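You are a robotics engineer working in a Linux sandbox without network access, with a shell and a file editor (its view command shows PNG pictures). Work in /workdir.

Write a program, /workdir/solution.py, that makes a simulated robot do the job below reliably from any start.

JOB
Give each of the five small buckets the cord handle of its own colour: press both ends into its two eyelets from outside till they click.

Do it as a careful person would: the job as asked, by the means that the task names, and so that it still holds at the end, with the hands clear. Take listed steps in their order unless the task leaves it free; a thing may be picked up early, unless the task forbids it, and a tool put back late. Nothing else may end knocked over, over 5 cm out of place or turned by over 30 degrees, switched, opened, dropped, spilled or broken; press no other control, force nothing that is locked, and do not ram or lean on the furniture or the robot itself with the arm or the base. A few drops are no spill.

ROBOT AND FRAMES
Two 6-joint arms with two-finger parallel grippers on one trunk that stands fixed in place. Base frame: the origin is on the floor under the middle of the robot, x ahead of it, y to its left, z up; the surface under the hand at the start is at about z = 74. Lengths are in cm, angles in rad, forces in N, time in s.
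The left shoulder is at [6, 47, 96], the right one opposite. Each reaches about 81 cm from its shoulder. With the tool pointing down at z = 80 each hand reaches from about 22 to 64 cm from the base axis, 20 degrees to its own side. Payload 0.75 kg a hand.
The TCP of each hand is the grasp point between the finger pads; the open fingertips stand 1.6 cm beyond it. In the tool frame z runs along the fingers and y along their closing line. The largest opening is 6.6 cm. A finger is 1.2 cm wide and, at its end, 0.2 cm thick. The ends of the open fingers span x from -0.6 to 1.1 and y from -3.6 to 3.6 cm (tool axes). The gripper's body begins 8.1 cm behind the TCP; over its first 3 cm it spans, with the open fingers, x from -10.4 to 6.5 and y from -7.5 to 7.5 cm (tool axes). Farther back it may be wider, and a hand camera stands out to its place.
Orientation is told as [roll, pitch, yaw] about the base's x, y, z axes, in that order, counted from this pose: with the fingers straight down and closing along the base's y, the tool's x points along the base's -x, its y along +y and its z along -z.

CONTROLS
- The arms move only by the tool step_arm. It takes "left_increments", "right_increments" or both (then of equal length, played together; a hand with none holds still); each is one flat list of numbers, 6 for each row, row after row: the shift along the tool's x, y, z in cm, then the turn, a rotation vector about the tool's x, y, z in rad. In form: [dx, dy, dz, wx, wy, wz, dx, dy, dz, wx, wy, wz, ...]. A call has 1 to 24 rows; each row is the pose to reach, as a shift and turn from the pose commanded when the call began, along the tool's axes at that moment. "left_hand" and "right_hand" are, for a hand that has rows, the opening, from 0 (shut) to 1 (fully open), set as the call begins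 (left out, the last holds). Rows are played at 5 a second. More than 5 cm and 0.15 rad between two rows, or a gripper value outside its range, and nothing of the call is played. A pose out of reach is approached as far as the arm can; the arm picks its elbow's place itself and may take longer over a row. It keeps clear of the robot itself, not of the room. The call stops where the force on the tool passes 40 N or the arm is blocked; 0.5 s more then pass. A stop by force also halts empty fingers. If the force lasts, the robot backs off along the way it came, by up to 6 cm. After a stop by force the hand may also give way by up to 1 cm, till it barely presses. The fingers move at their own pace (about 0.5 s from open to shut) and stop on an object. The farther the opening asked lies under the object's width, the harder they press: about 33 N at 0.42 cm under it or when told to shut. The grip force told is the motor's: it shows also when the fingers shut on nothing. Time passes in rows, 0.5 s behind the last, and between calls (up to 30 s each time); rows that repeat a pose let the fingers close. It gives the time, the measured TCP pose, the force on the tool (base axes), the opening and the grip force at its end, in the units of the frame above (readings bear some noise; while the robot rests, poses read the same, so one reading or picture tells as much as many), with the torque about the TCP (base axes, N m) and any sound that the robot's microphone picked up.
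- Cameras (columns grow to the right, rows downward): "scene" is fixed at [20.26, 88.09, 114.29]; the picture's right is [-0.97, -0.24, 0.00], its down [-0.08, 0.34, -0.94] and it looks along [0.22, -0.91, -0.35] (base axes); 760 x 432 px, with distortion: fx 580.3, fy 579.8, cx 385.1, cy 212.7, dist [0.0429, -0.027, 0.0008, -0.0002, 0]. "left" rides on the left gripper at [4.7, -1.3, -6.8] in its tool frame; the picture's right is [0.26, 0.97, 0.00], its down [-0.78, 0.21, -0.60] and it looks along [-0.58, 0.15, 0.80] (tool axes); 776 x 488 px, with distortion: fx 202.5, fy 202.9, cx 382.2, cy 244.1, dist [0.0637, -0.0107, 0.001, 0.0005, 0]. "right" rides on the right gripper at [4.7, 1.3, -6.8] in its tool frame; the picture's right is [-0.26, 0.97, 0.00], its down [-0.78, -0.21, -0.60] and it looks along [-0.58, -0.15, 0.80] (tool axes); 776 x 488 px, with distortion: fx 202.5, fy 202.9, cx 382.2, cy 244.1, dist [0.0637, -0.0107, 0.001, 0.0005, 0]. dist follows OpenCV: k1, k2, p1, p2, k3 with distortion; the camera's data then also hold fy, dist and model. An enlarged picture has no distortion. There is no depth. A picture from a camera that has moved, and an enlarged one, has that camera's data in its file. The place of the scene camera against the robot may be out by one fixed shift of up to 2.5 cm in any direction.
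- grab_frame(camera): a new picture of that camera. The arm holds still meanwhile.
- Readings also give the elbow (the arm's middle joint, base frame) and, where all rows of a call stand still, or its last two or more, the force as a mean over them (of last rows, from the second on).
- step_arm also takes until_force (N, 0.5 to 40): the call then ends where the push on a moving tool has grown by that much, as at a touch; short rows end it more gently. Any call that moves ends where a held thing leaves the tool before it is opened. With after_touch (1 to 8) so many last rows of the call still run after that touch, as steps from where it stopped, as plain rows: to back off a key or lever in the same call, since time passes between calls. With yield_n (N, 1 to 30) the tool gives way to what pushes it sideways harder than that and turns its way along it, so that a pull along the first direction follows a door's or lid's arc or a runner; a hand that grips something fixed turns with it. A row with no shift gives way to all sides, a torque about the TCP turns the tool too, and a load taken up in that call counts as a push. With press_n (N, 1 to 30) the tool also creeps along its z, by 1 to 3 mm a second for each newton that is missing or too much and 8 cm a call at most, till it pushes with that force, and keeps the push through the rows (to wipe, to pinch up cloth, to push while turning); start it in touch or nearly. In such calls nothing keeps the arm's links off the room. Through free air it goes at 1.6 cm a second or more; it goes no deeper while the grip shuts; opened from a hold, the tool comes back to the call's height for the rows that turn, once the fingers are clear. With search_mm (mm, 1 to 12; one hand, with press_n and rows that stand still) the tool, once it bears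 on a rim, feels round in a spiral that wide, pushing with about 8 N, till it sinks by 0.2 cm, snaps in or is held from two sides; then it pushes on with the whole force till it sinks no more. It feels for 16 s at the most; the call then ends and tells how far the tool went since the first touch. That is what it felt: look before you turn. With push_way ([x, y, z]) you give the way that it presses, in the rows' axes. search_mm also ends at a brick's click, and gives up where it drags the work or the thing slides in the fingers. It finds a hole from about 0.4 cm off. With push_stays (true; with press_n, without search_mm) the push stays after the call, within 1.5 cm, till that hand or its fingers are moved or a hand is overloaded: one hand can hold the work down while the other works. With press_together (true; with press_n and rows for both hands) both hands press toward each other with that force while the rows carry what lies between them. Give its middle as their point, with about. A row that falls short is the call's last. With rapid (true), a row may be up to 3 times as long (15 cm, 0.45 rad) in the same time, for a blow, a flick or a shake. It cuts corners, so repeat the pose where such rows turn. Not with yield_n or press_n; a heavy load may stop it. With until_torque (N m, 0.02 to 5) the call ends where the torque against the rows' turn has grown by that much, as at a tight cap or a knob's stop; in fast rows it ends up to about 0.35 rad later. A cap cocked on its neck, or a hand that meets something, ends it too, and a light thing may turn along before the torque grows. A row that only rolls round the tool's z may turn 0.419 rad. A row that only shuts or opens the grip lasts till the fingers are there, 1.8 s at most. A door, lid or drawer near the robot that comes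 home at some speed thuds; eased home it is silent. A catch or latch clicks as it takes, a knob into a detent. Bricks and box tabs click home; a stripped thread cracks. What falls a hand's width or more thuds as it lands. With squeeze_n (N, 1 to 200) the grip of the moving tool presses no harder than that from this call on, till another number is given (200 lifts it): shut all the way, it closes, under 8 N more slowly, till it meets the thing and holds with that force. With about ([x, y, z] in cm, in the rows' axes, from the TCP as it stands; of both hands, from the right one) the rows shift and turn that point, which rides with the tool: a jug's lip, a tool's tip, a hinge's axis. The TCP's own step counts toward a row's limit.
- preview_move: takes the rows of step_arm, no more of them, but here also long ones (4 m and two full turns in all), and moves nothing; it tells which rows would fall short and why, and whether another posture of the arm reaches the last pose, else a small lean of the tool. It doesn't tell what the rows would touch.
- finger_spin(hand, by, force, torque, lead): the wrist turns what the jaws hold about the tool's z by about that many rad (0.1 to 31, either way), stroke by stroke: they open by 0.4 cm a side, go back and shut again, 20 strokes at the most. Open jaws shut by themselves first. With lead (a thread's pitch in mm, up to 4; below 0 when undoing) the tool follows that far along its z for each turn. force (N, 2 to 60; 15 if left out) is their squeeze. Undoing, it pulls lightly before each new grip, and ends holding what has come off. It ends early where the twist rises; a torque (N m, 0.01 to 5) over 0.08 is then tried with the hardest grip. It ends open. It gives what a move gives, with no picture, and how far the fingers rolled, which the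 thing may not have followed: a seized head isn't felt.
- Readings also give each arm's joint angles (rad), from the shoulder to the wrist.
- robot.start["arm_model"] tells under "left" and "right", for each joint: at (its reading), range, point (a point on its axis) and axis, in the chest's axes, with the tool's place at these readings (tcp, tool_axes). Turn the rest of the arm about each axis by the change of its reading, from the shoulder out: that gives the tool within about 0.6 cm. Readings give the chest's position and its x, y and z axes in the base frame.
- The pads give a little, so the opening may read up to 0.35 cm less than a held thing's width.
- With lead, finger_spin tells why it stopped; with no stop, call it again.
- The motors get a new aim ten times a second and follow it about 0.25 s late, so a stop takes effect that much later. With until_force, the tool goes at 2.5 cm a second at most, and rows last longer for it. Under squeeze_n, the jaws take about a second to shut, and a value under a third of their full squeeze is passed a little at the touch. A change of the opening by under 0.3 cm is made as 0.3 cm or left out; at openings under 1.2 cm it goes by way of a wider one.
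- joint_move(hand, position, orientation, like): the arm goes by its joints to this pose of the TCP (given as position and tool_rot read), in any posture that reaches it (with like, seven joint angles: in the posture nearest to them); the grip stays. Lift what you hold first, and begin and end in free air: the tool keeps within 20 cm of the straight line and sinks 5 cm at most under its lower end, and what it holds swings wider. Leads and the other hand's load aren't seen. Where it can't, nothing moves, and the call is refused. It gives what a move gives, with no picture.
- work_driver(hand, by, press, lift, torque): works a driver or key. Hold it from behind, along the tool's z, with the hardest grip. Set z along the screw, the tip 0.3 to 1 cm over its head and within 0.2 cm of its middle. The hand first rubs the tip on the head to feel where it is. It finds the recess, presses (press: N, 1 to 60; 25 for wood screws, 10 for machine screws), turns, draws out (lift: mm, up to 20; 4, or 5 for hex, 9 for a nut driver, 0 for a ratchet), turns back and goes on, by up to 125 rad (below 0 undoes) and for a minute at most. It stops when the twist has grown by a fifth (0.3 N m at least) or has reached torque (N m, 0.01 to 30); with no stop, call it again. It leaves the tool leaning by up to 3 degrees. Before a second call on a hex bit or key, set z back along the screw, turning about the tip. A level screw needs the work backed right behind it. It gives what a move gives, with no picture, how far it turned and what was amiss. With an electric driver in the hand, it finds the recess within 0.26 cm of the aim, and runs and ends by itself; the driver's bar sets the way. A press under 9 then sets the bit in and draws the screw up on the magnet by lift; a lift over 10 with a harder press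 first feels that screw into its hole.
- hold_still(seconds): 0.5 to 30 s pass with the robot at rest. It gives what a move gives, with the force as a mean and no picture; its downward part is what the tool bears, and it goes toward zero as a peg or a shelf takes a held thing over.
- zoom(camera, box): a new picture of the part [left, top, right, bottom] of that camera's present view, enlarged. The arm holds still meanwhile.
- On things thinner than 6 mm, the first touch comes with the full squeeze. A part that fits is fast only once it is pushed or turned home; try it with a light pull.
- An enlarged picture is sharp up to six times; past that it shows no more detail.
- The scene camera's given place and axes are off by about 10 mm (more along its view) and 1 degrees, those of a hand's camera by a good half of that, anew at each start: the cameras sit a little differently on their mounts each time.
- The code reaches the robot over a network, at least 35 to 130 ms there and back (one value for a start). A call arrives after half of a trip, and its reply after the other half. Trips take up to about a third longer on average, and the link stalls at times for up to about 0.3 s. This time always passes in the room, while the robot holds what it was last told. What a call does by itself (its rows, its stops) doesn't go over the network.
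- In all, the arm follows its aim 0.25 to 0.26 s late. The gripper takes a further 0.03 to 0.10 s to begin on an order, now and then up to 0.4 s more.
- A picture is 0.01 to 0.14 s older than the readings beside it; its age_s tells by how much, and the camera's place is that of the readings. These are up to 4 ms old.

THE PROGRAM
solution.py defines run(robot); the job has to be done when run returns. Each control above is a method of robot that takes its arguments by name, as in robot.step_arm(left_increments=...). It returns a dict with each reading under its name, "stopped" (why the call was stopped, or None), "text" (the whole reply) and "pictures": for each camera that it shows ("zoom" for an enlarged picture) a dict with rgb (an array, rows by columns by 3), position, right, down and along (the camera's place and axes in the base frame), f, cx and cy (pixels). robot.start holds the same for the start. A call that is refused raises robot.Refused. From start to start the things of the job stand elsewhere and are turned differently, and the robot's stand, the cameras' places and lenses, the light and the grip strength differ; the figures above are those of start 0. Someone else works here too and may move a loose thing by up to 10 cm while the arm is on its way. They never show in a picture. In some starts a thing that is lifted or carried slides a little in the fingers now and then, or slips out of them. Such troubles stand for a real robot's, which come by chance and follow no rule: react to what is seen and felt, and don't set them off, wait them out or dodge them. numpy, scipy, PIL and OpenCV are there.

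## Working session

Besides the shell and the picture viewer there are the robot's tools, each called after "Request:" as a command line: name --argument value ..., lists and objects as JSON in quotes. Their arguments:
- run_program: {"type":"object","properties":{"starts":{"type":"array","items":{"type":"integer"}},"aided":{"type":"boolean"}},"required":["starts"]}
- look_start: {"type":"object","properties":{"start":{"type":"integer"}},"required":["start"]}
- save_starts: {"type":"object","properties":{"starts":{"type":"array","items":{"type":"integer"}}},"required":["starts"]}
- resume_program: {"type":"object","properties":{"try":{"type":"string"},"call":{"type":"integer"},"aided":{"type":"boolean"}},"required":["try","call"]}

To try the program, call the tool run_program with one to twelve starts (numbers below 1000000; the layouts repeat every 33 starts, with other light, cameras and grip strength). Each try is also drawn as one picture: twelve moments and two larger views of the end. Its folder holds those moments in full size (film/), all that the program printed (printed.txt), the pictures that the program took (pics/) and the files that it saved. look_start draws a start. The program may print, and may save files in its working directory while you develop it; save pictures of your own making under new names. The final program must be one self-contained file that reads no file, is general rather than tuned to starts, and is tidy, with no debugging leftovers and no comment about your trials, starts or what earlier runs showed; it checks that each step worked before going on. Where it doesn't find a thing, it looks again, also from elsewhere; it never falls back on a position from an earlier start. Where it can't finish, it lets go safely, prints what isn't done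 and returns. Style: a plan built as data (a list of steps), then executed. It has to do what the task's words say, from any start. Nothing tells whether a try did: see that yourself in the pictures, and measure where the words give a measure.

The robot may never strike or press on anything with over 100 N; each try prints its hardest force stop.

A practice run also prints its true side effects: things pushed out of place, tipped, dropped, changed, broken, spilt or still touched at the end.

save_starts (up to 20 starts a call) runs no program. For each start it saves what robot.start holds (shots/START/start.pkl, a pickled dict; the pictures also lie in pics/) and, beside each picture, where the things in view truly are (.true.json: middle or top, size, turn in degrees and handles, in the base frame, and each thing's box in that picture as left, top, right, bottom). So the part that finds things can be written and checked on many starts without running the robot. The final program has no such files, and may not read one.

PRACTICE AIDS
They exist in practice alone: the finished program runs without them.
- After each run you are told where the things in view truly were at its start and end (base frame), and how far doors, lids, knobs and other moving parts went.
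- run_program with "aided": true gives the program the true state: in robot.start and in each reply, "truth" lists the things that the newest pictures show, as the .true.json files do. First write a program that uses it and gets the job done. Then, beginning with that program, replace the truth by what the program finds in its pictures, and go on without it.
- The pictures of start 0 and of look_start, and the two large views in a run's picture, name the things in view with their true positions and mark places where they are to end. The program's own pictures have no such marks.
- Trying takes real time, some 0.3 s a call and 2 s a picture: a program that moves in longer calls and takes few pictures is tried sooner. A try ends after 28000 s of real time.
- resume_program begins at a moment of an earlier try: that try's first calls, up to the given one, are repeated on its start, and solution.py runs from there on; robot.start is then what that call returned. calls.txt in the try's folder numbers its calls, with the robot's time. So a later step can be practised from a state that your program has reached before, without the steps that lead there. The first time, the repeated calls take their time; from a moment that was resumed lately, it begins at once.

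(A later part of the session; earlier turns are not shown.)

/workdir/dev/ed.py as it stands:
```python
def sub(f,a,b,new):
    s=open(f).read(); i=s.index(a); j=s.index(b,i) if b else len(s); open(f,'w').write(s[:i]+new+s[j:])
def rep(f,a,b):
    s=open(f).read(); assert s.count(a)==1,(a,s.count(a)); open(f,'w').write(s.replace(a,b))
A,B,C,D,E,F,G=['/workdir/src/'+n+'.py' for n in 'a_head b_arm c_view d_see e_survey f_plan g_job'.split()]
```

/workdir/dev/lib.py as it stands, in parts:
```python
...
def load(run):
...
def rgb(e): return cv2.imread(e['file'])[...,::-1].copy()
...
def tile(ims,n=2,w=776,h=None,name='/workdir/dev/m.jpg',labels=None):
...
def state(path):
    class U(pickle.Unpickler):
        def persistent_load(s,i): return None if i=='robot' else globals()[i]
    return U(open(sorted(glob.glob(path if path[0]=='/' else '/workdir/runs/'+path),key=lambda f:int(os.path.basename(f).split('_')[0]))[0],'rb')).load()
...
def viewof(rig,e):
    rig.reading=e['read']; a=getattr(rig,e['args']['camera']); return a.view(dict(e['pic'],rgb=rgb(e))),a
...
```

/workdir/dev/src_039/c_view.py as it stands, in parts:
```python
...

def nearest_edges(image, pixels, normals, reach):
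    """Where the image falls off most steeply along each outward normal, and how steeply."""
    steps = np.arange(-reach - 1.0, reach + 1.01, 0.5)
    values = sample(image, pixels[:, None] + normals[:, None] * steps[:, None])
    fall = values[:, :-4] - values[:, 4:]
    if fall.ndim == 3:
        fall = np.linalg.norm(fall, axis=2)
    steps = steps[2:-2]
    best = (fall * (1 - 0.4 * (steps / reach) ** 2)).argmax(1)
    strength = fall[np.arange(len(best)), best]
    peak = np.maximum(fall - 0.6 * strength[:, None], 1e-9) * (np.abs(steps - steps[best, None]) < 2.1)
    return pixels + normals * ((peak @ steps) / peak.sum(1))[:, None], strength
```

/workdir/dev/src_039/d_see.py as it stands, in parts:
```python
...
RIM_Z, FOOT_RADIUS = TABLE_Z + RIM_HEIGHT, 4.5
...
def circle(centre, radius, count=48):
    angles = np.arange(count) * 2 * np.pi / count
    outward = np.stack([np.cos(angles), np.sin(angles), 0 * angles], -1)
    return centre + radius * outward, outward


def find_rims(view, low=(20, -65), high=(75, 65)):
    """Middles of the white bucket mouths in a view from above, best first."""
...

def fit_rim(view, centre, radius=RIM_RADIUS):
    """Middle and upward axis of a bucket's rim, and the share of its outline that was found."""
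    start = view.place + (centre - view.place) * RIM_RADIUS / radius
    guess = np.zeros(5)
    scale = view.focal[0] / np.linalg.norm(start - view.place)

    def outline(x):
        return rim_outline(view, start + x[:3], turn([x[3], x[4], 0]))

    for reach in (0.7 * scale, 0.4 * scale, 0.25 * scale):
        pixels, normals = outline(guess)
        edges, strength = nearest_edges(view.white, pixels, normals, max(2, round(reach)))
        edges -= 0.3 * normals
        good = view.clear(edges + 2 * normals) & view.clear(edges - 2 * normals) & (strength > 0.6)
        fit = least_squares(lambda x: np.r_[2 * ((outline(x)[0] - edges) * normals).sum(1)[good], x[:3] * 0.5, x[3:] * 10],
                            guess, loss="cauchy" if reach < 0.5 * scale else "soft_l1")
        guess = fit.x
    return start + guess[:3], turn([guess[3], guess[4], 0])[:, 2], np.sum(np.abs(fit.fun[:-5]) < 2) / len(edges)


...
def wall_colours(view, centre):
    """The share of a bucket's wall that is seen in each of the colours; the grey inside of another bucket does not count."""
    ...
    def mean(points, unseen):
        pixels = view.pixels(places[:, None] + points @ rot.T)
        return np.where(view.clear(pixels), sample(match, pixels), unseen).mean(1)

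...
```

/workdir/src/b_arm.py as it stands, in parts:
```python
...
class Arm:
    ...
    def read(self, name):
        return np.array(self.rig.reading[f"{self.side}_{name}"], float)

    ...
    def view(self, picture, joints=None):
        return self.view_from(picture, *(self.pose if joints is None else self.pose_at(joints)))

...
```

Request:
run_program --starts '[144,147,151,152,153,154,155,156,161,162,163,164]'

```text
start 144: the program ran to its end; ended at 1140 s after 779 calls; force stops 0; side effects: none; picture: runs/041_start144/film.png
truly, at the start (base frame, cm): cord handle middle [40.0, -14.6, 74.3]; cord end middle [35.7, -22.1, 74.6], turned -12.0 degrees; cord end middle [40.4, -23.3, 74.6], turned 164.0 degrees; cord handle middle [37.5, -39.6, 74.3]; cord end middle [37.4, -48.3, 74.6], turned 17.0 degrees; cord end middle [42.0, -47.1, 74.6], turned -167.0 degrees; cord handle middle [36.5, 3.5, 74.3]; cord end middle [32.1, 10.0, 74.6], turned 32.0 degrees; cord end middle [36.2, 12.6, 74.6], turned -148.0 degrees; cord handle middle [27.8, 27.4, 74.3]; cord end middle [25.1, 35.7, 74.6], turned 5.0 degrees; cord end middle [29.9, 35.9, 74.6], turned -180.0 degrees; cord handle middle [24.0, -10.9, 74.3]; cord end middle [21.7, -2.4, 74.6], turned 1.0 degrees; cord end middle [26.5, -2.5, 74.6], turned 177.0 degrees; small bucket middle [52.2, 15.4, 79.4], turned -114.0 degrees
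truly, at the end (base frame, cm): cord handle middle [43.8, 27.8, 79.6]; cord end middle [48.4, 33.6, 83.2], turned 116.0 degrees; cord end middle [36.5, 27.6, 83.3], turned 116.0 degrees; cord handle middle [52.7, 17.8, 79.3]; cord end middle [53.1, 25.1, 83.2], turned 19.0 degrees; cord handle middle [47.2, 0.8, 79.5]; cord end middle [40.3, -1.8, 83.2], turned 88.0 degrees; cord end middle [53.7, -2.4, 83.2], turned 63.0 degrees; cord handle middle [54.3, -14.2, 79.4]; cord end middle [61.4, -16.4, 83.2], turned 96.0 degrees; cord end middle [47.8, -17.9, 83.2], turned 96.0 degrees; cord handle middle [46.0, -32.1, 79.2]; cord end middle [40.0, -35.8, 83.2], turned 100.0 degrees; cord end middle [53.1, -33.6, 83.2], turned 99.0 degrees; small bucket middle [42.4, 30.6, 79.4], turned -63.0 degrees; small bucket middle [46.5, -34.7, 79.4], turned -80.0 degrees

start 147: the program ran to its end; ended at 1123 s after 785 calls; force stops 0; side effects: none; picture: runs/041_start147/film.png
truly, at the start (base frame, cm): cord handle middle [42.6, 0.4, 74.3]; cord end middle [36.7, -5.9, 74.6], turned -27.0 degrees; cord end middle [40.8, -8.1, 74.6], turned 152.0 degrees; cord handle middle [38.5, -37.7, 74.3]; cord end middle [38.1, -46.4, 74.6], turned 16.0 degrees; cord end middle [42.8, -45.3, 74.6], turned -169.0 degrees; cord handle middle [36.0, 14.2, 74.3]; cord end middle [38.8, 22.5, 74.6], turned -32.0 degrees; cord end middle [42.8, 19.7, 74.6], turned 143.0 degrees; cord handle middle [33.5, 43.3, 74.3]; cord end middle [37.0, 51.3, 74.6], turned -38.0 degrees; cord end middle [40.7, 48.2, 74.6], turned 138.0 degrees; cord handle middle [35.5, -4.1, 74.5]; cord end middle [37.1, -1.0, 74.6], turned 19.0 degrees; cord end middle [41.4, 1.0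, 74.6], turned -160.0 degrees; small bucket middle [51.5, 3.0, 79.4], turned -86.0 degrees
truly, at the end (base frame, cm): cord handle middle [50.8, 36.2, 79.6]; cord end middle [57.3, 39.8, 83.2], turned 94.0 degrees; cord end middle [44.0, 39.0, 83.2], turned 93.0 degrees; cord handle middle [54.2, 19.4, 79.4]; cord end middle [61.3, 20.1, 83.2], turned -122.0 degrees; cord end middle [48.6, 24.3, 83.2], turned 73.0 degrees; cord handle middle [54.3, 1.8, 79.8]; cord end middle [47.3, 4.0, 83.2], turned -81.0 degrees; cord handle middle [59.6, -11.0, 79.4]; cord end middle [53.3, -14.7, 83.2], turned 96.0 degrees; cord handle middle [52.0, -28.2, 80.8]; cord end middle [45.6, -30.5, 83.4], turned 87.0 degrees; cord end middle [58.9, -31.6, 83.3], turned 89.0 degrees; small bucket middle [50.6, 39.4, 79.4], turned 93.0 degrees; small bucket middle [52.3, -31.2, 79.5], turned 85.0 degrees; small bucket middle [55.0, 22.2, 79.4], turned -108.0 degrees

start 151: the program ran to its end; ended at 1064 s after 698 calls; force stops 0; side effects: none; picture: runs/041_start151/film.png
truly, at the start (base frame, cm): cord handle middle [34.5, 10.0, 74.3]; cord end middle [34.4, 1.3, 74.6], turned 14.0 degrees; cord end middle [38.8, 2.4, 74.6], turned -166.0 degrees; cord handle middle [32.2, -23.1, 74.3]; cord end middle [29.8, -31.4, 74.6], turned 2.0 degrees; cord end middle [34.6, -31.5, 74.6], turned 178.0 degrees; cord handle middle [29.0, 18.7, 74.3]; cord end middle [27.8, 27.3, 74.6], turned -6.0 degrees; cord end middle [32.6, 26.6, 74.6], turned 169.0 degrees; cord handle middle [37.1, 44.5, 74.3]; cord end middle [30.1, 49.7, 74.6], turned 40.0 degrees; cord end middle [33.9, 52.7, 74.6], turned -145.0 degrees; cord handle middle [26.4, 8.6,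 74.2]; cord end middle [28.1, 17.2, 74.6], turned -27.0 degrees; cord end middle [32.5, 14.8, 74.6], turned 151.0 degrees; small bucket middle [51.6, -4.4, 79.4], turned -73.0 degrees
truly, at the end (base frame, cm): cord handle middle [61.4, 42.5, 79.3]; cord end middle [68.6, 43.4, 83.2], turned -107.0 degrees; cord end middle [55.7, 46.9, 83.2], turned 75.0 degrees; cord handle middle [51.1, 30.2, 79.1]; cord end middle [44.6, 27.2, 83.2], turned 90.0 degrees; cord handle middle [52.3, 10.3, 79.2]; cord end middle [58.6, 13.9, 83.2], turned -81.0 degrees; cord end middle [45.3, 11.9, 83.2], turned -83.0 degrees; cord handle middle [51.4, -1.4, 79.2]; cord end middle [45.2, -5.3, 83.2], turned 101.0 degrees; cord handle middle [58.0, -19.2, 79.2]; cord end middle [50.9, -19.2, 83.2], turned 69.0 degrees; cord end middle [63.2, -24.1, 83.2], turned 68.0 degrees; small bucket middle [51.3, 27.8, 79.4], turned -86.0 degrees; handle box middle [37.0, -71.5, 75.9], turned -84.0 degrees; small bucket middle [62.1, 45.2, 79.4], turned -105.0 degrees

start 152: the program ran to its end; ended at 1001 s after 686 calls; force stops 0; side effects: none; picture: runs/041_start152/film.png
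truly, at the start (base frame, cm): cord handle middle [35.9, -5.6, 74.3]; cord end middle [37.4, -14.2, 74.6], turned 28.0 degrees; cord end middle [41.7, -12.1, 74.6], turned -156.0 degrees; cord handle middle [42.8, -38.6, 74.3]; cord end middle [43.2, -45.7, 74.6], turned -5.0 degrees; cord end middle [47.9, -46.4, 74.6], turned 172.0 degrees; cord handle middle [46.2, 18.9, 74.3]; cord end middle [41.9, 25.5, 74.6], turned 33.0 degrees; cord end middle [46.0, 28.0, 74.6], turned -151.0 degrees; cord handle middle [38.6, 30.5, 74.3]; cord end middle [36.9, 39.0, 74.6], turned -2.0 degrees; cord end middle [41.7, 38.7, 74.6], turned 173.0 degrees; cord handle middle [45.0, -7.4, 74.3]; cord end middle [39.6, -0.6, 74.6], turned 24.0 degrees; cord end middle [44.1, 1.2, 74.6], turned -160.0 degrees; small bucket middle [56.2, 16.9, 79.4], turned -98.0 degrees
truly, at the end (base frame, cm): cord handle middle [65.2, 31.1, 79.0]; cord end middle [71.8, 34.0, 83.2], turned -92.0 degrees; cord end middle [58.5, 34.1, 83.2], turned 90.0 degrees; cord handle middle [55.8, 13.4, 80.6]; cord end middle [63.0, 15.6, 83.2], turned -110.0 degrees; cord end middle [49.9, 17.9, 83.2], turned 79.0 degrees; cord handle middle [57.4, 1.1, 79.4]; cord end middle [63.8, -1.9, 83.2], turned 87.0 degrees; cord end middle [50.5, -1.6, 83.2], turned 89.0 degrees; cord handle middle [59.8, -14.1, 79.3]; cord end middle [66.5, -17.0, 83.2], turned 92.0 degrees; cord end middle [53.1, -16.9, 83.2], turned 90.0 degrees; cord handle middle [52.8, -29.3, 79.2]; cord end middle [46.3, -32.2, 83.2], turned 94.0 degrees; cord end middle [59.7, -31.6, 83.2], turned 92.0 degrees; small bucket middle [53.0, -31.9, 79.4], turned -87.0 degrees

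start 153: the program ran to its end; ended at 1052 s after 714 calls; force stops 0; side effects: none; picture: runs/041_start153/film.png
truly, at the start (base frame, cm): cord handle middle [36.1, -6.1, 74.3]; cord end middle [33.3, -14.3, 74.6], turned -1.0 degrees; cord end middle [38.0, -14.6, 74.6], turned 175.0 degrees; cord handle middle [24.7, -22.1, 74.3]; cord end middle [25.8, -30.7, 74.6], turned 25.0 degrees; cord end middle [30.2, -28.8, 74.6], turned -159.0 degrees; cord handle middle [29.6, 14.5, 74.3]; cord end middle [22.0, 19.8, 74.6], turned 20.0 degrees; cord end middle [26.6, 21.1, 74.6], turned -166.0 degrees; cord handle middle [26.8, 40.9, 74.3]; cord end middle [28.4, 49.4, 74.6], turned -24.0 degrees; cord end middle [32.7, 47.3, 74.6], turned 151.0 degrees; cord handle middle [27.9, 2.4, 74.3]; cord end middle [24.6, 10.5, 74.6], turned 9.0 degrees; cord end middle [29.4, 11.0, 74.6], turned 172.0 degrees; small bucket middle [48.1, 20.0, 79.4], turned -83.0 degrees
truly, at the end (base frame, cm): cord handle middle [39.1, 36.4, 79.2]; cord end middle [32.6, 33.1, 83.2], turned -92.0 degrees; cord end middle [45.9, 34.1, 83.2], turned -84.0 degrees; cord handle middle [47.7, 22.0, 79.1]; cord end middle [54.6, 21.2, 83.2], turned -76.0 degrees; cord end middle [41.7, 18.0, 83.2], turned -84.0 degrees; cord handle middle [47.2, 0.6, 79.4]; cord end middle [53.4, 4.4, 83.2], turned -80.0 degrees; cord end middle [40.3, 2.2, 83.2], turned -80.0 degrees; cord handle middle [49.1, -10.4, 79.7]; cord end middle [55.2, -14.5, 83.3], turned 82.0 degrees; cord end middle [42.0, -12.4, 83.2], turned 83.0 degrees; cord handle middle [56.7, -29.4, 79.9]; cord end middle [62.4, -34.1, 83.2], turned 75.0 degrees; cord end middle [49.4, -31.1, 83.2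], turned 76.0 degrees; small bucket middle [39.3, 33.6, 79.4], turned 94.0 degrees

start 154: the program ran to its end; ended at 1159 s after 790 calls; force stops 0; side effects: none; picture: runs/041_start154/film.png
truly, at the start (base frame, cm): cord handle middle [36.7, -8.9, 74.3]; cord end middle [32.7, -17.1, 74.6], turned 7.0 degrees; cord end middle [37.3, -16.6, 74.6], turned -174.0 degrees; cord handle middle [38.7, -43.0, 74.3]; cord end middle [41.8, -51.2, 74.6], turned 39.0 degrees; cord end middle [45.7, -48.3, 74.6], turned -145.0 degrees; cord handle middle [27.2, 4.8, 74.2]; cord end middle [30.5, 12.8, 74.6], turned -39.0 degrees; cord end middle [34.2, 9.8, 74.6], turned -39.0 degrees; cord handle middle [39.6, 36.4, 74.2]; cord end middle [41.1, 41.9, 74.6], turned 13.0 degrees; cord end middle [45.9, 42.9, 74.6], turned 172.0 degrees; cord handle middle [31.1, -11.1, 74.3]; cord end middle [29.8, -4.0, 74.6], turned 21.0 degrees; cord end middle [34.4, -2.4, 74.6], turned -177.0 degrees; small bucket middle [51.5, -2.0, 79.4], turned -86.0 degrees
truly, at the end (base frame, cm): cord handle middle [42.6, 24.3, 79.0]; cord end middle [36.2, 26.6, 83.2], turned 99.0 degrees; cord end middle [49.6, 26.7, 83.1], turned 57.0 degrees; cord handle middle [57.1, 12.8, 78.9]; cord handle middle [52.6, 0.8, 79.7]; cord end middle [45.5, -1.8, 83.0], turned 88.0 degrees; cord handle middle [57.1, -15.0, 80.7]; cord end middle [50.6, -18.2, 83.2], turned 87.0 degrees; cord end middle [63.8, -19.3, 83.2], turned -94.0 degrees; cord handle middle [62.0, -31.2, 79.3]; cord end middle [55.9, -34.6, 83.3], turned 99.0 degrees; cord end middle [69.0, -32.6, 83.3], turned 98.0 degrees; small bucket middle [42.9, 26.7, 79.4], turned 90.0 degrees;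 small bucket middle [62.5, -33.6, 79.4], turned -81.0 degrees; small bucket middle [57.2, -18.7, 79.4], turned -95.0 degrees; small bucket middle [56.2, 15.1, 79.4], turned 112.0 degrees

start 155: the program ran to its end; ended at 1007 s after 682 calls; force stops 0; side effects: none; picture: runs/041_start155/film.png
truly, at the start (base frame, cm): cord handle middle [34.2, -14.4, 74.3]; cord end middle [31.3, -22.6, 74.6], turned 175.0 degrees; cord end middle [36.0, -22.9, 74.6], turned -4.0 degrees; cord handle middle [30.2, -33.6, 74.3]; cord end middle [27.7, -41.9, 74.6], turned 1.0 degrees; cord end middle [32.5, -42.0, 74.6], turned 177.0 degrees; cord handle middle [31.3, 1.8, 74.3]; cord end middle [28.0, 9.9, 74.6], turned 5.0 degrees; cord end middle [33.0, 10.4, 74.6], turned -175.0 degrees; cord handle middle [41.6, 28.8, 74.3]; cord end middle [35.4, 34.9, 74.6], turned 32.0 degrees; cord end middle [39.5, 37.3, 74.6], turned -152.0 degrees; cord handle middle [32.1, -4.3, 74.4]; cord end middle [31.5, 4.5, 74.6], turned 168.0 degrees; cord end middle [36.2, 3.3, 74.6], turned 167.0 degrees; small bucket middle [51.5, -2.0, 79.4], turned -86.0 degrees
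truly, at the end (base frame, cm): cord handle middle [54.2, 34.4, 79.1]; cord end middle [47.8, 37.1, 83.2], turned 86.0 degrees; cord end middle [61.1, 36.6, 83.2], turned 85.0 degrees; cord handle middle [56.4, 11.6, 79.3]; cord end middle [51.2, 16.7, 83.2], turned 68.0 degrees; cord end middle [63.5, 11.7, 83.2], turned 70.0 degrees; cord handle middle [52.2, 0.4, 79.0]; cord end middle [45.3, -1.8, 83.2], turned 86.0 degrees; cord end middle [58.7, -2.4, 83.2], turned 88.0 degrees; cord handle middle [51.7, -16.5, 79.3]; cord end middle [58.8, -18.3, 83.2], turned 178.0 degrees; cord end middle [45.5, -20.4, 83.2], turned 99.0 degrees; cord handle middle [58.8, -37.3, 79.6]; cord end middle [52.0, -34.8, 83.3], turned 47.0 degrees; small bucket middle [56.6, -39.5, 79.4], turned 45.0 degrees; small bucket middle [54.4, 36.8, 79.4], turned -92.0 degrees

start 156: the program ran to its end; ended at 1048 s after 687 calls; force stops 0; side effects: none; picture: runs/041_start156/film.png
truly, at the start (base frame, cm): cord handle middle [40.1, -9.0, 74.3]; cord end middle [33.3, -14.5, 74.6], turned -33.0 degrees; cord end middle [37.2, -17.3, 74.6], turned 142.0 degrees; cord handle middle [40.4, -26.8, 74.3]; cord end middle [33.3, -31.8, 74.6], turned -37.0 degrees; cord end middle [37.0, -34.8, 74.6], turned 139.0 degrees; cord handle middle [40.9, 16.2, 74.3]; cord end middle [35.4, 23.1, 74.6], turned 18.0 degrees; cord end middle [40.0, 24.8, 74.6], turned -164.0 degrees; cord handle middle [39.3, 16.8, 74.3]; cord end middle [38.0, 32.2, 74.6], turned -179.0 degrees; cord end middle [44.2, 2.1, 74.6], turned 16.0 degrees; cord handle middle [38.3, -7.6, 74.3]; cord end middle [38.9, 1.1, 74.6], turned -17.0 degrees; cord end middle [43.4, -0.5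, 74.6], turned 161.0 degrees; small bucket middle [55.6, -14.6, 79.4], turned -88.0 degrees
truly, at the end (base frame, cm): cord handle middle [60.4, 38.0, 79.1]; cord end middle [53.3, 38.7, 83.2], turned 105.0 degrees; cord end middle [66.2, 42.1, 83.2], turned 106.0 degrees; cord handle middle [56.4, 21.5, 79.3]; cord end middle [49.9, 24.5, 83.2], turned 86.0 degrees; cord end middle [63.2, 23.8, 83.2], turned 87.0 degrees; cord handle middle [57.7, 0.3, 79.9]; cord end middle [50.4, 2.2, 83.2], turned -79.0 degrees; cord end middle [63.5, 4.6, 83.2], turned -79.0 degrees; cord handle middle [55.5, -12.0, 79.2]; cord end middle [62.3, -14.5, 83.2], turned 97.0 degrees; cord end middle [49.0, -15.1, 83.2], turned 93.0 degrees; cord handle middle [56.1, -31.6, 79.8]; cord end middle [62.3, -35.7, 83.2], turned 80.0 degrees; cord end middle [49.1, -33.8, 83.2], turned 82.0 degrees; small bucket middle [55.7, -34.8, 79.4], turned 82.0 degrees

start 161: the program ran to its end; ended at 1036 s after 684 calls; force stops 0; side effects: none; picture: runs/041_start161/film.png
truly, at the start (base frame, cm): cord handle middle [53.0, -29.4, 76.3]; cord end middle [49.8, -33.7, 74.6], turned -5.0 degrees; cord end middle [54.6, -34.2, 74.6], turned -6.0 degrees; cord handle middle [37.1, -37.3, 74.3]; cord end middle [36.2, -45.9, 74.6], turned 12.0 degrees; cord end middle [40.9, -45.1, 74.6], turned -173.0 degrees; cord handle middle [32.3, 3.8, 74.3]; cord end middle [28.5, 11.6, 74.6], turned 12.0 degrees; cord end middle [33.2, 12.4, 74.6], turned -172.0 degrees; cord handle middle [34.0, 28.0, 74.3]; cord end middle [29.9, 35.7, 74.6], turned 14.0 degrees; cord end middle [34.7, 36.7, 74.6], turned -171.0 degrees; cord handle middle [36.3, -19.5, 74.3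]; cord end middle [36.0, -10.8, 74.6], turned -12.0 degrees; cord end middle [40.7, -12.0, 74.6], turned 164.0 degrees; small bucket middle [52.2, 11.9, 79.4], turned -88.0 degrees
truly, at the end (base frame, cm): cord handle middle [45.4, 32.9, 80.5]; cord end middle [52.7, 34.5, 83.2], turned 121.0 degrees; cord end middle [42.3, 26.2, 83.2], turned 130.0 degrees; cord handle middle [53.2, 9.5, 79.1]; cord end middle [46.4, 11.0, 83.2], turned 97.0 degrees; cord end middle [59.6, 12.9, 83.2], turned -76.0 degrees; cord handle middle [52.2, -4.7, 79.0]; cord end middle [45.6, -7.0, 83.2], turned 90.0 degrees; cord end middle [58.9, -7.3, 83.2], turned 92.0 degrees; cord handle middle [46.2, -18.9, 79.5]; cord end middle [53.3, -20.8, 83.2], turned 98.0 degrees; cord end middle [40.1, -23.0, 83.2], turned 97.0 degrees; cord handle middle [60.2, -40.7, 79.2]; cord end middle [53.5, -43.4, 83.2], turned 90.0 degrees; cord end middle [66.9, -43.5, 83.2], turned 89.0 degrees; small bucket middle [47.5, 30.4, 79.4], turned -51.0 degrees

start 162: the program ran to its end; ended at 1555 s after 1001 calls; force stops 0; side effects: none; picture: runs/041_start162/film.png
truly, at the start (base frame, cm): cord handle middle [44.6, -21.3, 74.3]; cord end middle [44.5, -29.1, 74.6], turned 1.0 degrees; cord end middle [49.1, -29.0, 74.6], turned -179.0 degrees; cord handle middle [33.8, -25.1, 74.3]; cord end middle [30.6, -33.2, 74.6], turned -3.0 degrees; cord end middle [35.4, -33.6, 74.6], turned 173.0 degrees; cord handle middle [43.5, 5.4, 74.3]; cord end middle [41.7, 12.3, 74.6], turned 26.0 degrees; cord end middle [46.0, 14.3, 74.6], turned -163.0 degrees; cord handle middle [39.3, 35.2, 74.3]; cord end middle [40.9, 43.8, 74.6], turned -25.0 degrees; cord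 end middle [45.2, 41.6, 74.6], turned 151.0 degrees; cord handle middle [34.2, -9.3, 74.3]; cord end middle [29.7, -1.8, 74.6], turned 17.0 degrees; cord end middle [34.4, -0.6, 74.6], turned -168.0 degrees; small bucket middle [51.5, -2.0, 79.4], turned -86.0 degrees
truly, at the end (base frame, cm): cord handle middle [62.8, 33.1, 79.7]; cord end middle [55.8, 30.4, 83.2], turned 133.0 degrees; cord handle middle [40.2, -30.1, 74.4]; cord end middle [33.5, -26.5, 74.6], turned -176.0 degrees; cord end middle [34.9, -27.9, 74.6], turned 133.0 degrees; cord handle middle [43.5, 5.4, 74.3]; cord end middle [41.7, 12.3, 74.6], turned 26.0 degrees; cord end middle [46.0, 14.3, 74.6], turned -163.0 degrees; cord handle middle [54.1, -13.1, 79.2]; cord handle middle [45.8, -41.7, 79.3]; cord end middle [52.9, -43.1, 83.1], turned -122.0 degrees; cord end middle [41.6, -36.0, 83.6], turned -126.0 degrees; small bucket middle [47.1, -39.4, 79.5], turned -122.0 degrees; small bucket middle [51.5, -2.0, 79.4], turned -86.0 degrees; small bucket middle [55.3, 15.7, 79.4], turned -86.0 degrees; small bucket middle [53.9, -15.5, 79.4], turned -94.0 degrees
^^^^^^^^^^^^^^^^^^^^^^^^^^^^^^^^^^
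  File "solution.py", line 317, in drive
    self.play({arm: arm.route(order, count) for arm, order in orders.items()}, opening)
    ~~~~~~~~~^^^^^^^^^^^^^^^^^^^^^^^^^^^^^^^^^^^^^^^^^^^^^^^^^^^^^^^^^^^^^^^^^^^^^^^^^^
  File "solution.py", line 303, in play
    self.take(self.robot.step_arm(**orders))
              ~~~~~~~~~~~~~~~~~~~^^^^^^^^^^
  File "solution.py", line 1847, in call
    if len(_log) > globals().get('_CAP', 1000): raise RuntimeError('dev cap')
                                                ^^^^^^^^^^^^^^^^^^^^^^^^^^^^^
RuntimeError: dev cap

start 163: the program ran to its end; ended at 1023 s after 696 calls; force stops 0; side effects: none; picture: runs/041_start163/film.png
truly, at the start (base frame, cm): cord handle middle [37.9, 7.8, 74.3]; cord end middle [37.2, -1.4, 74.6], turned 38.0 degrees; cord end middle [41.0, 1.4, 74.6], turned -145.0 degrees; cord handle middle [29.7, -7.6, 74.3]; cord end middle [27.4, -16.0, 74.6], turned 2.0 degrees; cord end middle [32.2, -15.9, 74.6], turned 179.0 degrees; cord handle middle [39.1, 18.5, 74.3]; cord end middle [41.2, 26.2, 74.6], turned -33.0 degrees; cord end middle [45.1, 23.4, 74.6], turned 144.0 degrees; cord handle middle [39.4, 41.8, 74.3]; cord end middle [36.7, 50.1, 74.6], turned 4.0 degrees; cord end middle [41.5, 50.3, 74.6], turned 180.0 degrees; cord handle middle [31.8, 3.9, 74.3]; cord end middle [30.5, 11.2, 74.6], turned 13.0 degrees; cord end middle [35.3, 12.1, 74.6], turned 19.0 degrees; small bucket middle [56.4, 30.9, 79.4], turned -111.0 degrees
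truly, at the end (base frame, cm): cord handle middle [63.1, 44.4, 80.2]; cord end middle [56.2, 45.8, 83.1], turned -85.0 degrees; cord handle middle [55.6, 28.5, 79.2]; cord end middle [50.3, 33.4, 83.2], turned 68.0 degrees; cord end middle [62.7, 28.7, 83.2], turned 71.0 degrees; cord handle middle [52.5, 10.8, 79.7]; cord end middle [45.3, 12.3, 83.4], turned -80.0 degrees; cord end middle [58.3, 15.0, 83.4], turned -78.0 degrees; cord handle middle [55.8, -0.4, 79.0]; cord end middle [50.7, -5.2, 83.2], turned 116.0 degrees; cord end middle [62.9, 0.0, 83.2], turned 132.0 degrees; cord handle middle [53.0, -22.8, 79.4]; cord end middle [60.3, -23.7, 83.2], turned 108.0 degrees; small bucket middle [56.5, 31.0, 79.4], turned -111.0 degrees; small bucket middle [53.9, -25.5, 79.4], turned -74.0 degrees; handle box middle [37.0, -71.5, 75.9], turned -84.0 degrees

start 164: the program ran to its end; ended at 1058 s after 732 calls; force stops 0; side effects: none; picture: runs/041_start164/film.png
truly, at the start (base frame, cm): cord handle middle [39.8, -8.4, 74.3]; cord end middle [34.1, -15.2, 74.6], turned -20.0 degrees; cord end middle [38.5, -16.8, 74.6], turned -17.0 degrees; cord handle middle [38.8, -33.3, 74.3]; cord end middle [32.9, -39.7, 74.6], turned -24.0 degrees; cord end middle [37.2, -41.8, 74.6], turned 151.0 degrees; cord handle middle [30.0, 12.6, 74.3]; cord end middle [31.3, 21.2, 74.6], turned -23.0 degrees; cord end middle [35.7, 19.2, 74.6], turned 153.0 degrees; cord handle middle [37.7, 37.0, 74.3]; cord end middle [34.1, 44.9, 74.6], turned 11.0 degrees; cord end middle [38.8, 45.6, 74.6], turned -173.0 degrees; cord handle middle [39.8, -9.3, 74.4]; cord end middle [33.4, -3.3, 74.6], turned 25.0 degrees; cord end middle [37.6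, -0.9, 74.6], turned 34.0 degrees; small bucket middle [53.7, -19.6, 79.4], turned -77.0 degrees
truly, at the end (base frame, cm): cord handle middle [47.9, 37.0, 79.7]; cord end middle [55.2, 36.2, 83.2], turned -71.0 degrees; cord handle middle [51.9, 13.8, 79.3]; cord end middle [59.0, 15.5, 83.2], turned 73.0 degrees; cord end middle [45.8, 17.6, 83.3], turned 79.0 degrees; cord handle middle [51.7, 0.5, 79.0]; cord end middle [45.3, -2.6, 83.2], turned 96.0 degrees; cord end middle [58.6, -1.3, 83.2], turned 108.0 degrees; cord handle middle [53.6, -16.6, 79.2]; cord end middle [60.8, -17.4, 83.2], turned -87.0 degrees; cord end middle [48.0, -21.2, 83.2], turned 107.0 degrees; cord handle middle [49.6, -37.6, 79.2]; cord end middle [43.1, -34.3, 83.2], turned -96.0 degrees; small bucket middle [48.9, 34.0, 79.4], turned -70.0 degrees; small bucket middle [49.8, -34.9, 79.4], turned -96.0 degrees; small bucket middle [52.4, 16.6, 79.4], turned -99.0 degrees
```

```bash
cd /workdir; grep -E "TROUBLE|END|thud|REACH|room " runs/041*/log.txt | cut -c14-200
```

```text
t144/log.txt:[34] STATE green_make_room cpu 32 t 44.7
t144/log.txt:[156] STATE purple_make_room cpu 53 t 257.2
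t144/log.txt:[297] STATE orange_make_room cpu 76 t 463.9
t144/log.txt:[421] STATE black_make_room cpu 94 t 646.7
t144/log.txt:[579] STATE yellow_make_room cpu 116 t 856.3
t144/log.txt:[691] TROUBLE yellow press_ends_in the plug has shifted in the right hand
t144/log.txt:[694] STATE yellow_make_room cpu 133 t 1013.0
t144/log.txt:[779] END [('green', 2, 0), ('yellow', 2, 1), ('orange', 2, 0), ('purple', 2, 0), ('black', 2, 0)]
t147/log.txt:[34] STATE orange_make_room cpu 32 t 43.7
t147/log.txt:[201] STATE black_make_room cpu 53 t 299.2
t147/log.txt:[328] STATE purple_make_room cpu 73 t 472.0
t147/log.txt:[332] TROUBLE purple pick_cord the purple cord's end points the other way
t147/log.txt:[352] STATE purple_make_room cpu 80 t 499.0
t147/log.txt:[471] STATE yellow_make_room cpu 108 t 706.4
t147/log.txt:[578] STATE green_make_room cpu 124 t 861.8
t147/log.txt:[785] END [('green', 2, 0), ('yellow', 2, 0), ('orange', 2, 0), ('purple', 2, 1), ('black', 2, 0)]
t151/log.txt:[34] STATE green_make_room cpu 32 t 44.3
t151/log.txt:[140] STATE black_make_room cpu 50 t 241.7
t151/log.txt:[266] STATE purple_make_room cpu 68 t 430.4
t151/log.txt:[398] STATE yellow_make_room cpu 82 t 616.4
t151/log.txt:[479] TROUBLE yellow press_ends_in the yellow bucket has slid from its place
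t151/log.txt:[482] STATE yellow_make_room cpu 91 t 729.2
t151/log.txt:[576] STATE orange_make_room cpu 102 t 875.2
t151/log.txt:[698] END [('green', 2, 0), ('yellow', 2, 1), ('orange', 2, 0), ('purple', 2, 0), ('black', 2, 0)]
t152/log.txt:[34] STATE green_make_room cpu 35 t 42.7
t152/log.txt:[207] STATE yellow_make_room cpu 56 t 299.4
t152/log.txt:[308] STATE purple_make_room cpu 71 t 447.2
t152/log.txt:[313] TROUBLE purple pick_cord the purple cord's end points the other way
t152/log.txt:[333] STATE purple_make_room cpu 81 t 477.2
t152/log.txt:[452] STATE orange_make_room cpu 100 t 667.6
t152/log.txt:[557] STATE black_make_room cpu 116 t 817.4
t152/log.txt:[686] END [('green', 2, 0), ('yellow', 2, 0), ('orange', 2, 0), ('purple', 2, 1), ('black', 2, 0)]
t153/log.txt:[34] STATE green_make_room cpu 31 t 44.9
t153/log.txt:[161] STATE purple_make_room cpu 53 t 259.6
t153/log.txt:[286] STATE black_make_room cpu 74 t 452.6
t153/log.txt:[436] STATE orange_make_room cpu 96 t 662.0
t153/log.txt:[580] STATE yellow_make_room cpu 113 t 864.7
t153/log.txt:[714] END [('green', 2, 0), ('yellow', 2, 0), ('orange', 2, 0), ('purple', 2, 0), ('black', 2, 0)]
t154/log.txt:[34] STATE orange_make_room cpu 30 t 46.1
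t154/log.txt:[137] STATE green_make_room cpu 46 t 231.3
t154/log.txt:[290] STATE purple_make_room cpu 68 t 443.6
t154/log.txt:[454] STATE black_make_room cpu 89 t 696.7
t154/log.txt:[666] STATE yellow_make_room cpu 117 t 974.9
t154/log.txt:[790] END [('green', 2, 0), ('yellow', 2, 0), ('orange', 2, 0), ('purple', 2, 0), ('black', 2, 0)]
t155/log.txt:[34] STATE purple_make_room cpu 31 t 43.7
t155/log.txt:[110] TROUBLE purple press_ends_in the purple bucket has slid from its place
t155/log.txt:[113] STATE purple_make_room cpu 42 t 189.0
t155/log.txt:[204] STATE orange_make_room cpu 55 t 333.7
t155/log.txt:[309] STATE green_make_room cpu 70 t 485.5
t155/log.txt:[452] STATE black_make_room cpu 88 t 674.8
t155/log.txt:[575] STATE yellow_make_room cpu 108 t 852.8
t155/log.txt:[682] END [('green', 2, 0), ('yellow', 2, 0), ('orange', 2, 0), ('purple', 2, 1), ('black', 2, 0)]
t156/log.txt:[34] STATE purple_make_room cpu 30 t 44.1
t156/log.txt:[161] STATE yellow_make_room cpu 52 t 267.9
t156/log.txt:[302] STATE green_make_room cpu 68 t 458.0
t156/log.txt:[411] STATE black_make_room cpu 84 t 624.3
t156/log.txt:[542] STATE orange_make_room cpu 106 t 814.4
t156/log.txt:[562] TROUBLE orange bring_bucket the orange cord's end is not where it was
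t156/log.txt:[573] STATE orange_make_room cpu 126 t 877.2
t156/log.txt:[687] END [('green', 2, 0), ('yellow', 2, 0), ('orange', 2, 1), ('purple', 2, 0), ('black', 2, 0)]
t161/log.txt:[34] STATE orange_make_room cpu 32 t 44.7
t161/log.txt:[161] STATE yellow_make_room cpu 53 t 252.6
t161/log.txt:[237] TROUBLE yellow press_ends_in the yellow bucket has slid from its place
t161/log.txt:[240] STATE yellow_make_room cpu 65 t 363.5
t161/log.txt:[354] STATE black_make_room cpu 79 t 528.0
t161/log.txt:[456] STATE purple_make_room cpu 93 t 677.8
t161/log.txt:[578] STATE green_make_room cpu 107 t 875.1
t161/log.txt:[684] END [('green', 2, 0), ('yellow', 2, 1), ('orange', 2, 0), ('purple', 2, 0), ('black', 2, 0)]
t162/log.txt:[34] STATE black_make_room cpu 31 t 44.4
t162/log.txt:[52] TROUBLE black bring_bucket the black bucket is not where it was
t162/log.txt:[62] STATE black_make_room cpu 40 t 111.2
t162/log.txt:[66] TROUBLE black bring_bucket the black bucket is not where it was
t162/log.txt:[84] STATE black_make_room cpu 46 t 142.5
t162/log.txt:[88] TROUBLE black bring_bucket the black bucket is not where it was
t162/log.txt:[106] STATE black_make_room cpu 52 t 176.1
t162/log.txt:[110] TROUBLE black bring_bucket the black bucket is not where it was
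t162/log.txt:[170] STATE black_make_room cpu 78 t 280.2
t162/log.txt:[193] TROUBLE black bring_bucket the black bucket is not where it was
t162/log.txt:[211] STATE black_make_room cpu 89 t 358.4
t162/log.txt:[215] TROUBLE black bring_bucket the black bucket is not where it was
t162/log.txt:[233] STATE black_make_room cpu 96 t 393.5
t162/log.txt:[237] TROUBLE black bring_bucket the black bucket is not where it was
t162/log.txt:[255] STATE black_make_room cpu 103 t 428.6
t162/log.txt:[259] TROUBLE black bring_bucket the black bucket is not where it was
t162/log.txt:[319] STATE black_make_room cpu 126 t 532.1
t162/log.txt:[337] TROUBLE black bring_bucket the black bucket is not where it was
t162/log.txt:[355] STATE black_make_room cpu 137 t 602.4
t162/log.txt:[359] TROUBLE black bring_bucket the black bucket is not where it was
t162/log.txt:[383] STATE purple_make_room cpu 144 t 659.8
t162/log.txt:[505] STATE yellow_make_room cpu 160 t 854.3
t162/log.txt:[695] STATE green_make_room cpu 177 t 1098.9
t162/log.txt:[817] STATE orange_make_room cpu 191 t 1280.9
t162/log.txt:[817] room None 60 {'orange': ((60.3724223405271), ([52.167, -1.685, 84.55 ])), 'black': ((12.971056462398323), ([59.776, 16.058, 84.55 ]))}
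t162/log.txt:[819] TROUBLE orange make_room the black bucket is not where it was
t162/log.txt:[838] STATE orange_make_room cpu 196 t 1304.0
t162/log.txt:[838] room None 60 {'orange': ((60.300207823807014), ([52.207, -1.643, 84.55 ])), 'black': ((12.935702968751261), ([59.784, 16.025, 84.55 ]))}
t162/log.txt:[841] TROUBLE orange make_room the black bucket is not where it was
t162/log.txt:[876] STATE orange_make_room cpu 205 t 1358.0
t162/log.txt:[876] room None 60 {'orange': ((60.28324182517521), ([52.054, -1.601, 84.55 ])), 'black': ((12.802834994972212), ([59.634, 16.022, 84.55 ]))}
t162/log.txt:[879] TROUBLE orange make_room the black bucket is not where it was
t162/log.txt:[914] STATE orange_make_room cpu 214 t 1416.8
t162/log.txt:[914] room None 60 {'orange': ((60.301231171660945), ([52.064, -1.559, 84.55 ])), 'black': ((13.16814488561167), ([59.575, 18.157, 84.55 ]))}
t162/log.txt:[917] TROUBLE orange make_room the black bucket is not where it was
t162/log.txt:[952] STATE orange_make_room cpu 221 t 1474.9
t162/log.txt:[952] room None 60 {'orange': ((60.398208891605485), ([52.051, -1.613, 84.55 ])), 'black': ((13.045615088875472), ([59.661, 17.948, 84.55 ]))}
t162/log.txt:[955] TROUBLE orange make_room the black bucket is not where it was
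t162/log.txt:[990] STATE orange_make_room cpu 229 t 1532.5
t162/log.txt:[990] room None 60 {'orange': ((60.3034583441158), ([52.036, -1.615, 84.55 ])), 'black': ((12.826461543539246), ([59.618, 18.022, 84.55 ]))}
t162/log.txt:[993] TROUBLE orange make_room the black bucket is not where it was
t162/log.txt:    execute(scene,plan); wind_up(scene); note('END',[(b.colour,b.seated,b.troubles) for b in scene.buckets]); checkpoint(scene,'end')
t163/log.txt:[34] STATE green_make_room cpu 32 t 44.5
t163/log.txt:[159] STATE black_make_room cpu 55 t 271.5
t163/log.txt:[284] STATE purple_make_room cpu 76 t 456.8
t163/log.txt:[383] STATE yellow_make_room cpu 91 t 602.3
t163/log.txt:[534] STATE orange_make_room cpu 109 t 798.7
t163/log.txt:[696] END [('green', 2, 0), ('yellow', 2, 0), ('orange', 2, 0), ('purple', 2, 0), ('black', 2, 0)]
t164/log.txt:[34] STATE orange_make_room cpu 32 t 43.1
t164/log.txt:[139] STATE green_make_room cpu 51 t 227.7
t164/log.txt:[334] STATE purple_make_room cpu 76 t 479.8
t164/log.txt:[516] STATE yellow_make_room cpu 97 t 746.5
t164/log.txt:[625] STATE black_make_room cpu 112 t 903.2
t164/log.txt:[732] END [('green', 2, 0), ('yellow', 2, 0), ('orange', 2, 0), ('purple', 2, 0), ('black', 2, 0)]
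```

```bash
cd /workdir/dev && cat > t6.py <<'E'
from lib import *
run='041_start162'; d=load(run); S=state(run+'/52_*.state'); b=S.buckets[4]; Q=[];L=[]
print([a.wood for a in S.rig.arms])
for e in d['pics']:
  if e['i'] in (52,66,88,193,819,841):
    v,a=viewof(S.rig,e)
    rims=[fit_rim(v,*r) for r in find_rims(v,b.place[:2]-2,b.place[:2]+2)]
    print(e['i'],a.side,[(r[0],round(r[2],2),wall_colours(v,r[0])) for r in rims])
    Q.append(rgb(e));L.append(e['i'])
tile(Q,3,560,labels=L)
E
OMP_NUM_THREADS=1 python3 t6.py
```

```text
[array([0.182, 0.326], dtype=float32), array([0.143, 0.298], dtype=float32)]
52 left [(array([58.482, 17.729, 81.81 ]), np.float64(0.42), array([0.   , 0.   , 0.004, 0.   , 0.163]))]
66 left [(array([58.534, 17.756, 81.823]), np.float64(0.42), array([0.   , 0.   , 0.008, 0.   , 0.154]))]
88 left [(array([58.782, 17.911, 81.347]), np.float64(0.46), array([0.   , 0.   , 0.008, 0.   , 0.163]))]
193 left [(array([58.547, 17.777, 81.708]), np.float64(0.42), array([0.   , 0.   , 0.004, 0.   , 0.167]))]
819 left [(array([58.489, 17.756, 81.915]), np.float64(0.42), array([0.   , 0.   , 0.008, 0.   , 0.15 ]))]
841 left [(array([58.072, 17.564, 82.316]), np.float64(0.4), array([0.   , 0.   , 0.004, 0.   , 0.183]))]
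```

View /workdir/dev/m.jpg

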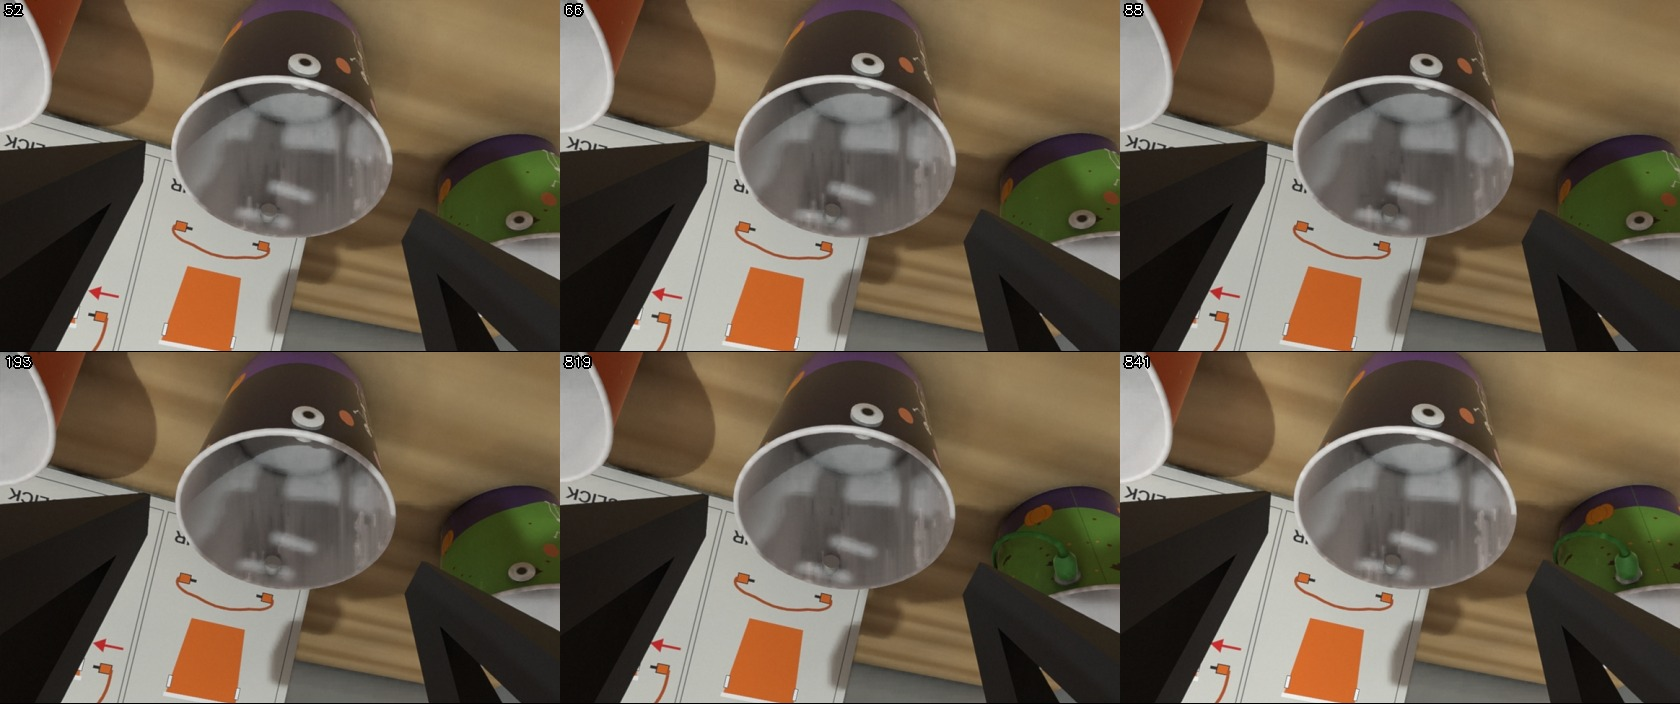

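```bash
cd /workdir/dev && grep -n "nearest_edges(" ../src/*.py | cut -c1-170; cat > p4.py <<'E'
from ed import *
rep(C,'''def nearest_edges(image, pixels, normals, reach):
    """Where the image falls off most steeply along each outward normal, and how steeply."""''','''def nearest_edges(image, pixels, normals, reach, rise=0.0):
    """Where the image falls off most steeply along each outward normal, and how steeply; a rise counts with the given weight."""''')
rep(C,'''    if fall.ndim == 3:
        fall = np.linalg.norm(fall, axis=2)
    steps = steps[2:-2]
''','''    fall, steps = np.maximum(fall, -rise * fall), steps[2:-2]
''')
rep(D,"edges, strength = nearest_edges(view.white, pixels, normals, max(2, round(reach)))","edges, strength = nearest_edges(view.white, pixels, normals, max(2, round(reach)), RISE)")
rep(D,"def fit_rim(","RISE = 0.4\ndef fit_rim(")
E
python3 p4.py; cat > t7.py <<'E'
import lib
from lib import *
import re,sys
for run in sys.argv[1:]:
    d=load(run); S=state(run+'/*.state'); txt=open('/workdir/runs/'+run+'/log.txt').read()
    ids={int(m[1]):np.array(m[2].split(),float) for m in re.finditer(r'\[(\d+)\] sight \w+ \[([^\]]*)\]',txt)}
    if '162' in run: ids.update({i:np.array([55.3,15.7,RIM_Z]) for i in (52,88,841)})
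    out=[]
    for e in d['pics']:
        if e['i'] not in ids: continue
        v,a=viewof(S.rig,e); p=ids[e['i']]; res=[]
        for lib.RISE in (0,0.4):
            f=find_rims(v,p[:2]-2,p[:2]+2)
            c,ax,sh=fit_rim(v,*f[0]) if f else (p*0,0,0)
            c2,ax,sh2=max((fit_rim(v,g) for g in circle(np.r_[p[:2]+.5,RIM_Z],0.9,6)[0]),key=lambda r:r[2])
            res+= [np.linalg.norm(c-p),sh,np.linalg.norm(c2-p),sh2]
        out.append(res)
        if max(res[::2])>0.25 or min(res[1::2])<0.7: print(run[-3:],e['i'],np.round(res,2))
    print(run,np.mean(out,0))
E
OMP_NUM_THREADS=1 python3 t7.py 041_start162 041_start163 041_start151 & OMP_NUM_THREADS=1 python3 t7.py 041_start154 041_start152 039_start137 > o.txt; wait; cat o.txt
```

```text
../src/c_view.py:67:def nearest_edges(image, pixels, normals, reach):
../src/d_see.py:52:        edges = nearest_edges(dark, pixels, normals, reach)[0] + 0.4 * normals
../src/d_see.py:123:        edges, strength = nearest_edges(view.white, pixels, normals, max(2, round(reach)))
../src/d_see.py:295:        edges, strength = nearest_edges(white, view.pixels(p + points @ r.T), normals, reach)
162 52 [4.75 0.44 0.58 0.69 4.64 0.44 0.59 0.85]
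162 88 [5.21 0.46 0.55 0.73 3.66 0.46 0.55 0.79]
162 841 [3.98 0.4  0.63 0.69 3.75 0.48 0.63 0.88]
041_start162 [0.93  0.872 0.12  0.928 0.804 0.878 0.119 0.954]
041_start163 [0.001 0.956 0.004 0.957 0.001 0.956 0.001 0.957]
041_start151 [0.001 0.943 0.008 0.95  0.001 0.955 0.004 0.962]
041_start154 [0.001 0.951 0.002 0.951 0.002 0.96  0.009 0.96 ]
152 224 [0.   0.67 0.   0.69 0.01 0.81 0.01 0.81]
041_start152 [0.001 0.934 0.007 0.939 0.002 0.959 0.003 0.961]
137 623 [0.   0.65 0.06 0.65 0.02 0.71 0.02 0.71]
137 711 [0.   0.67 0.   0.67 0.   0.69 0.   0.69]
039_start137 [0.001 0.934 0.01  0.936 0.002 0.938 0.007 0.941]
```

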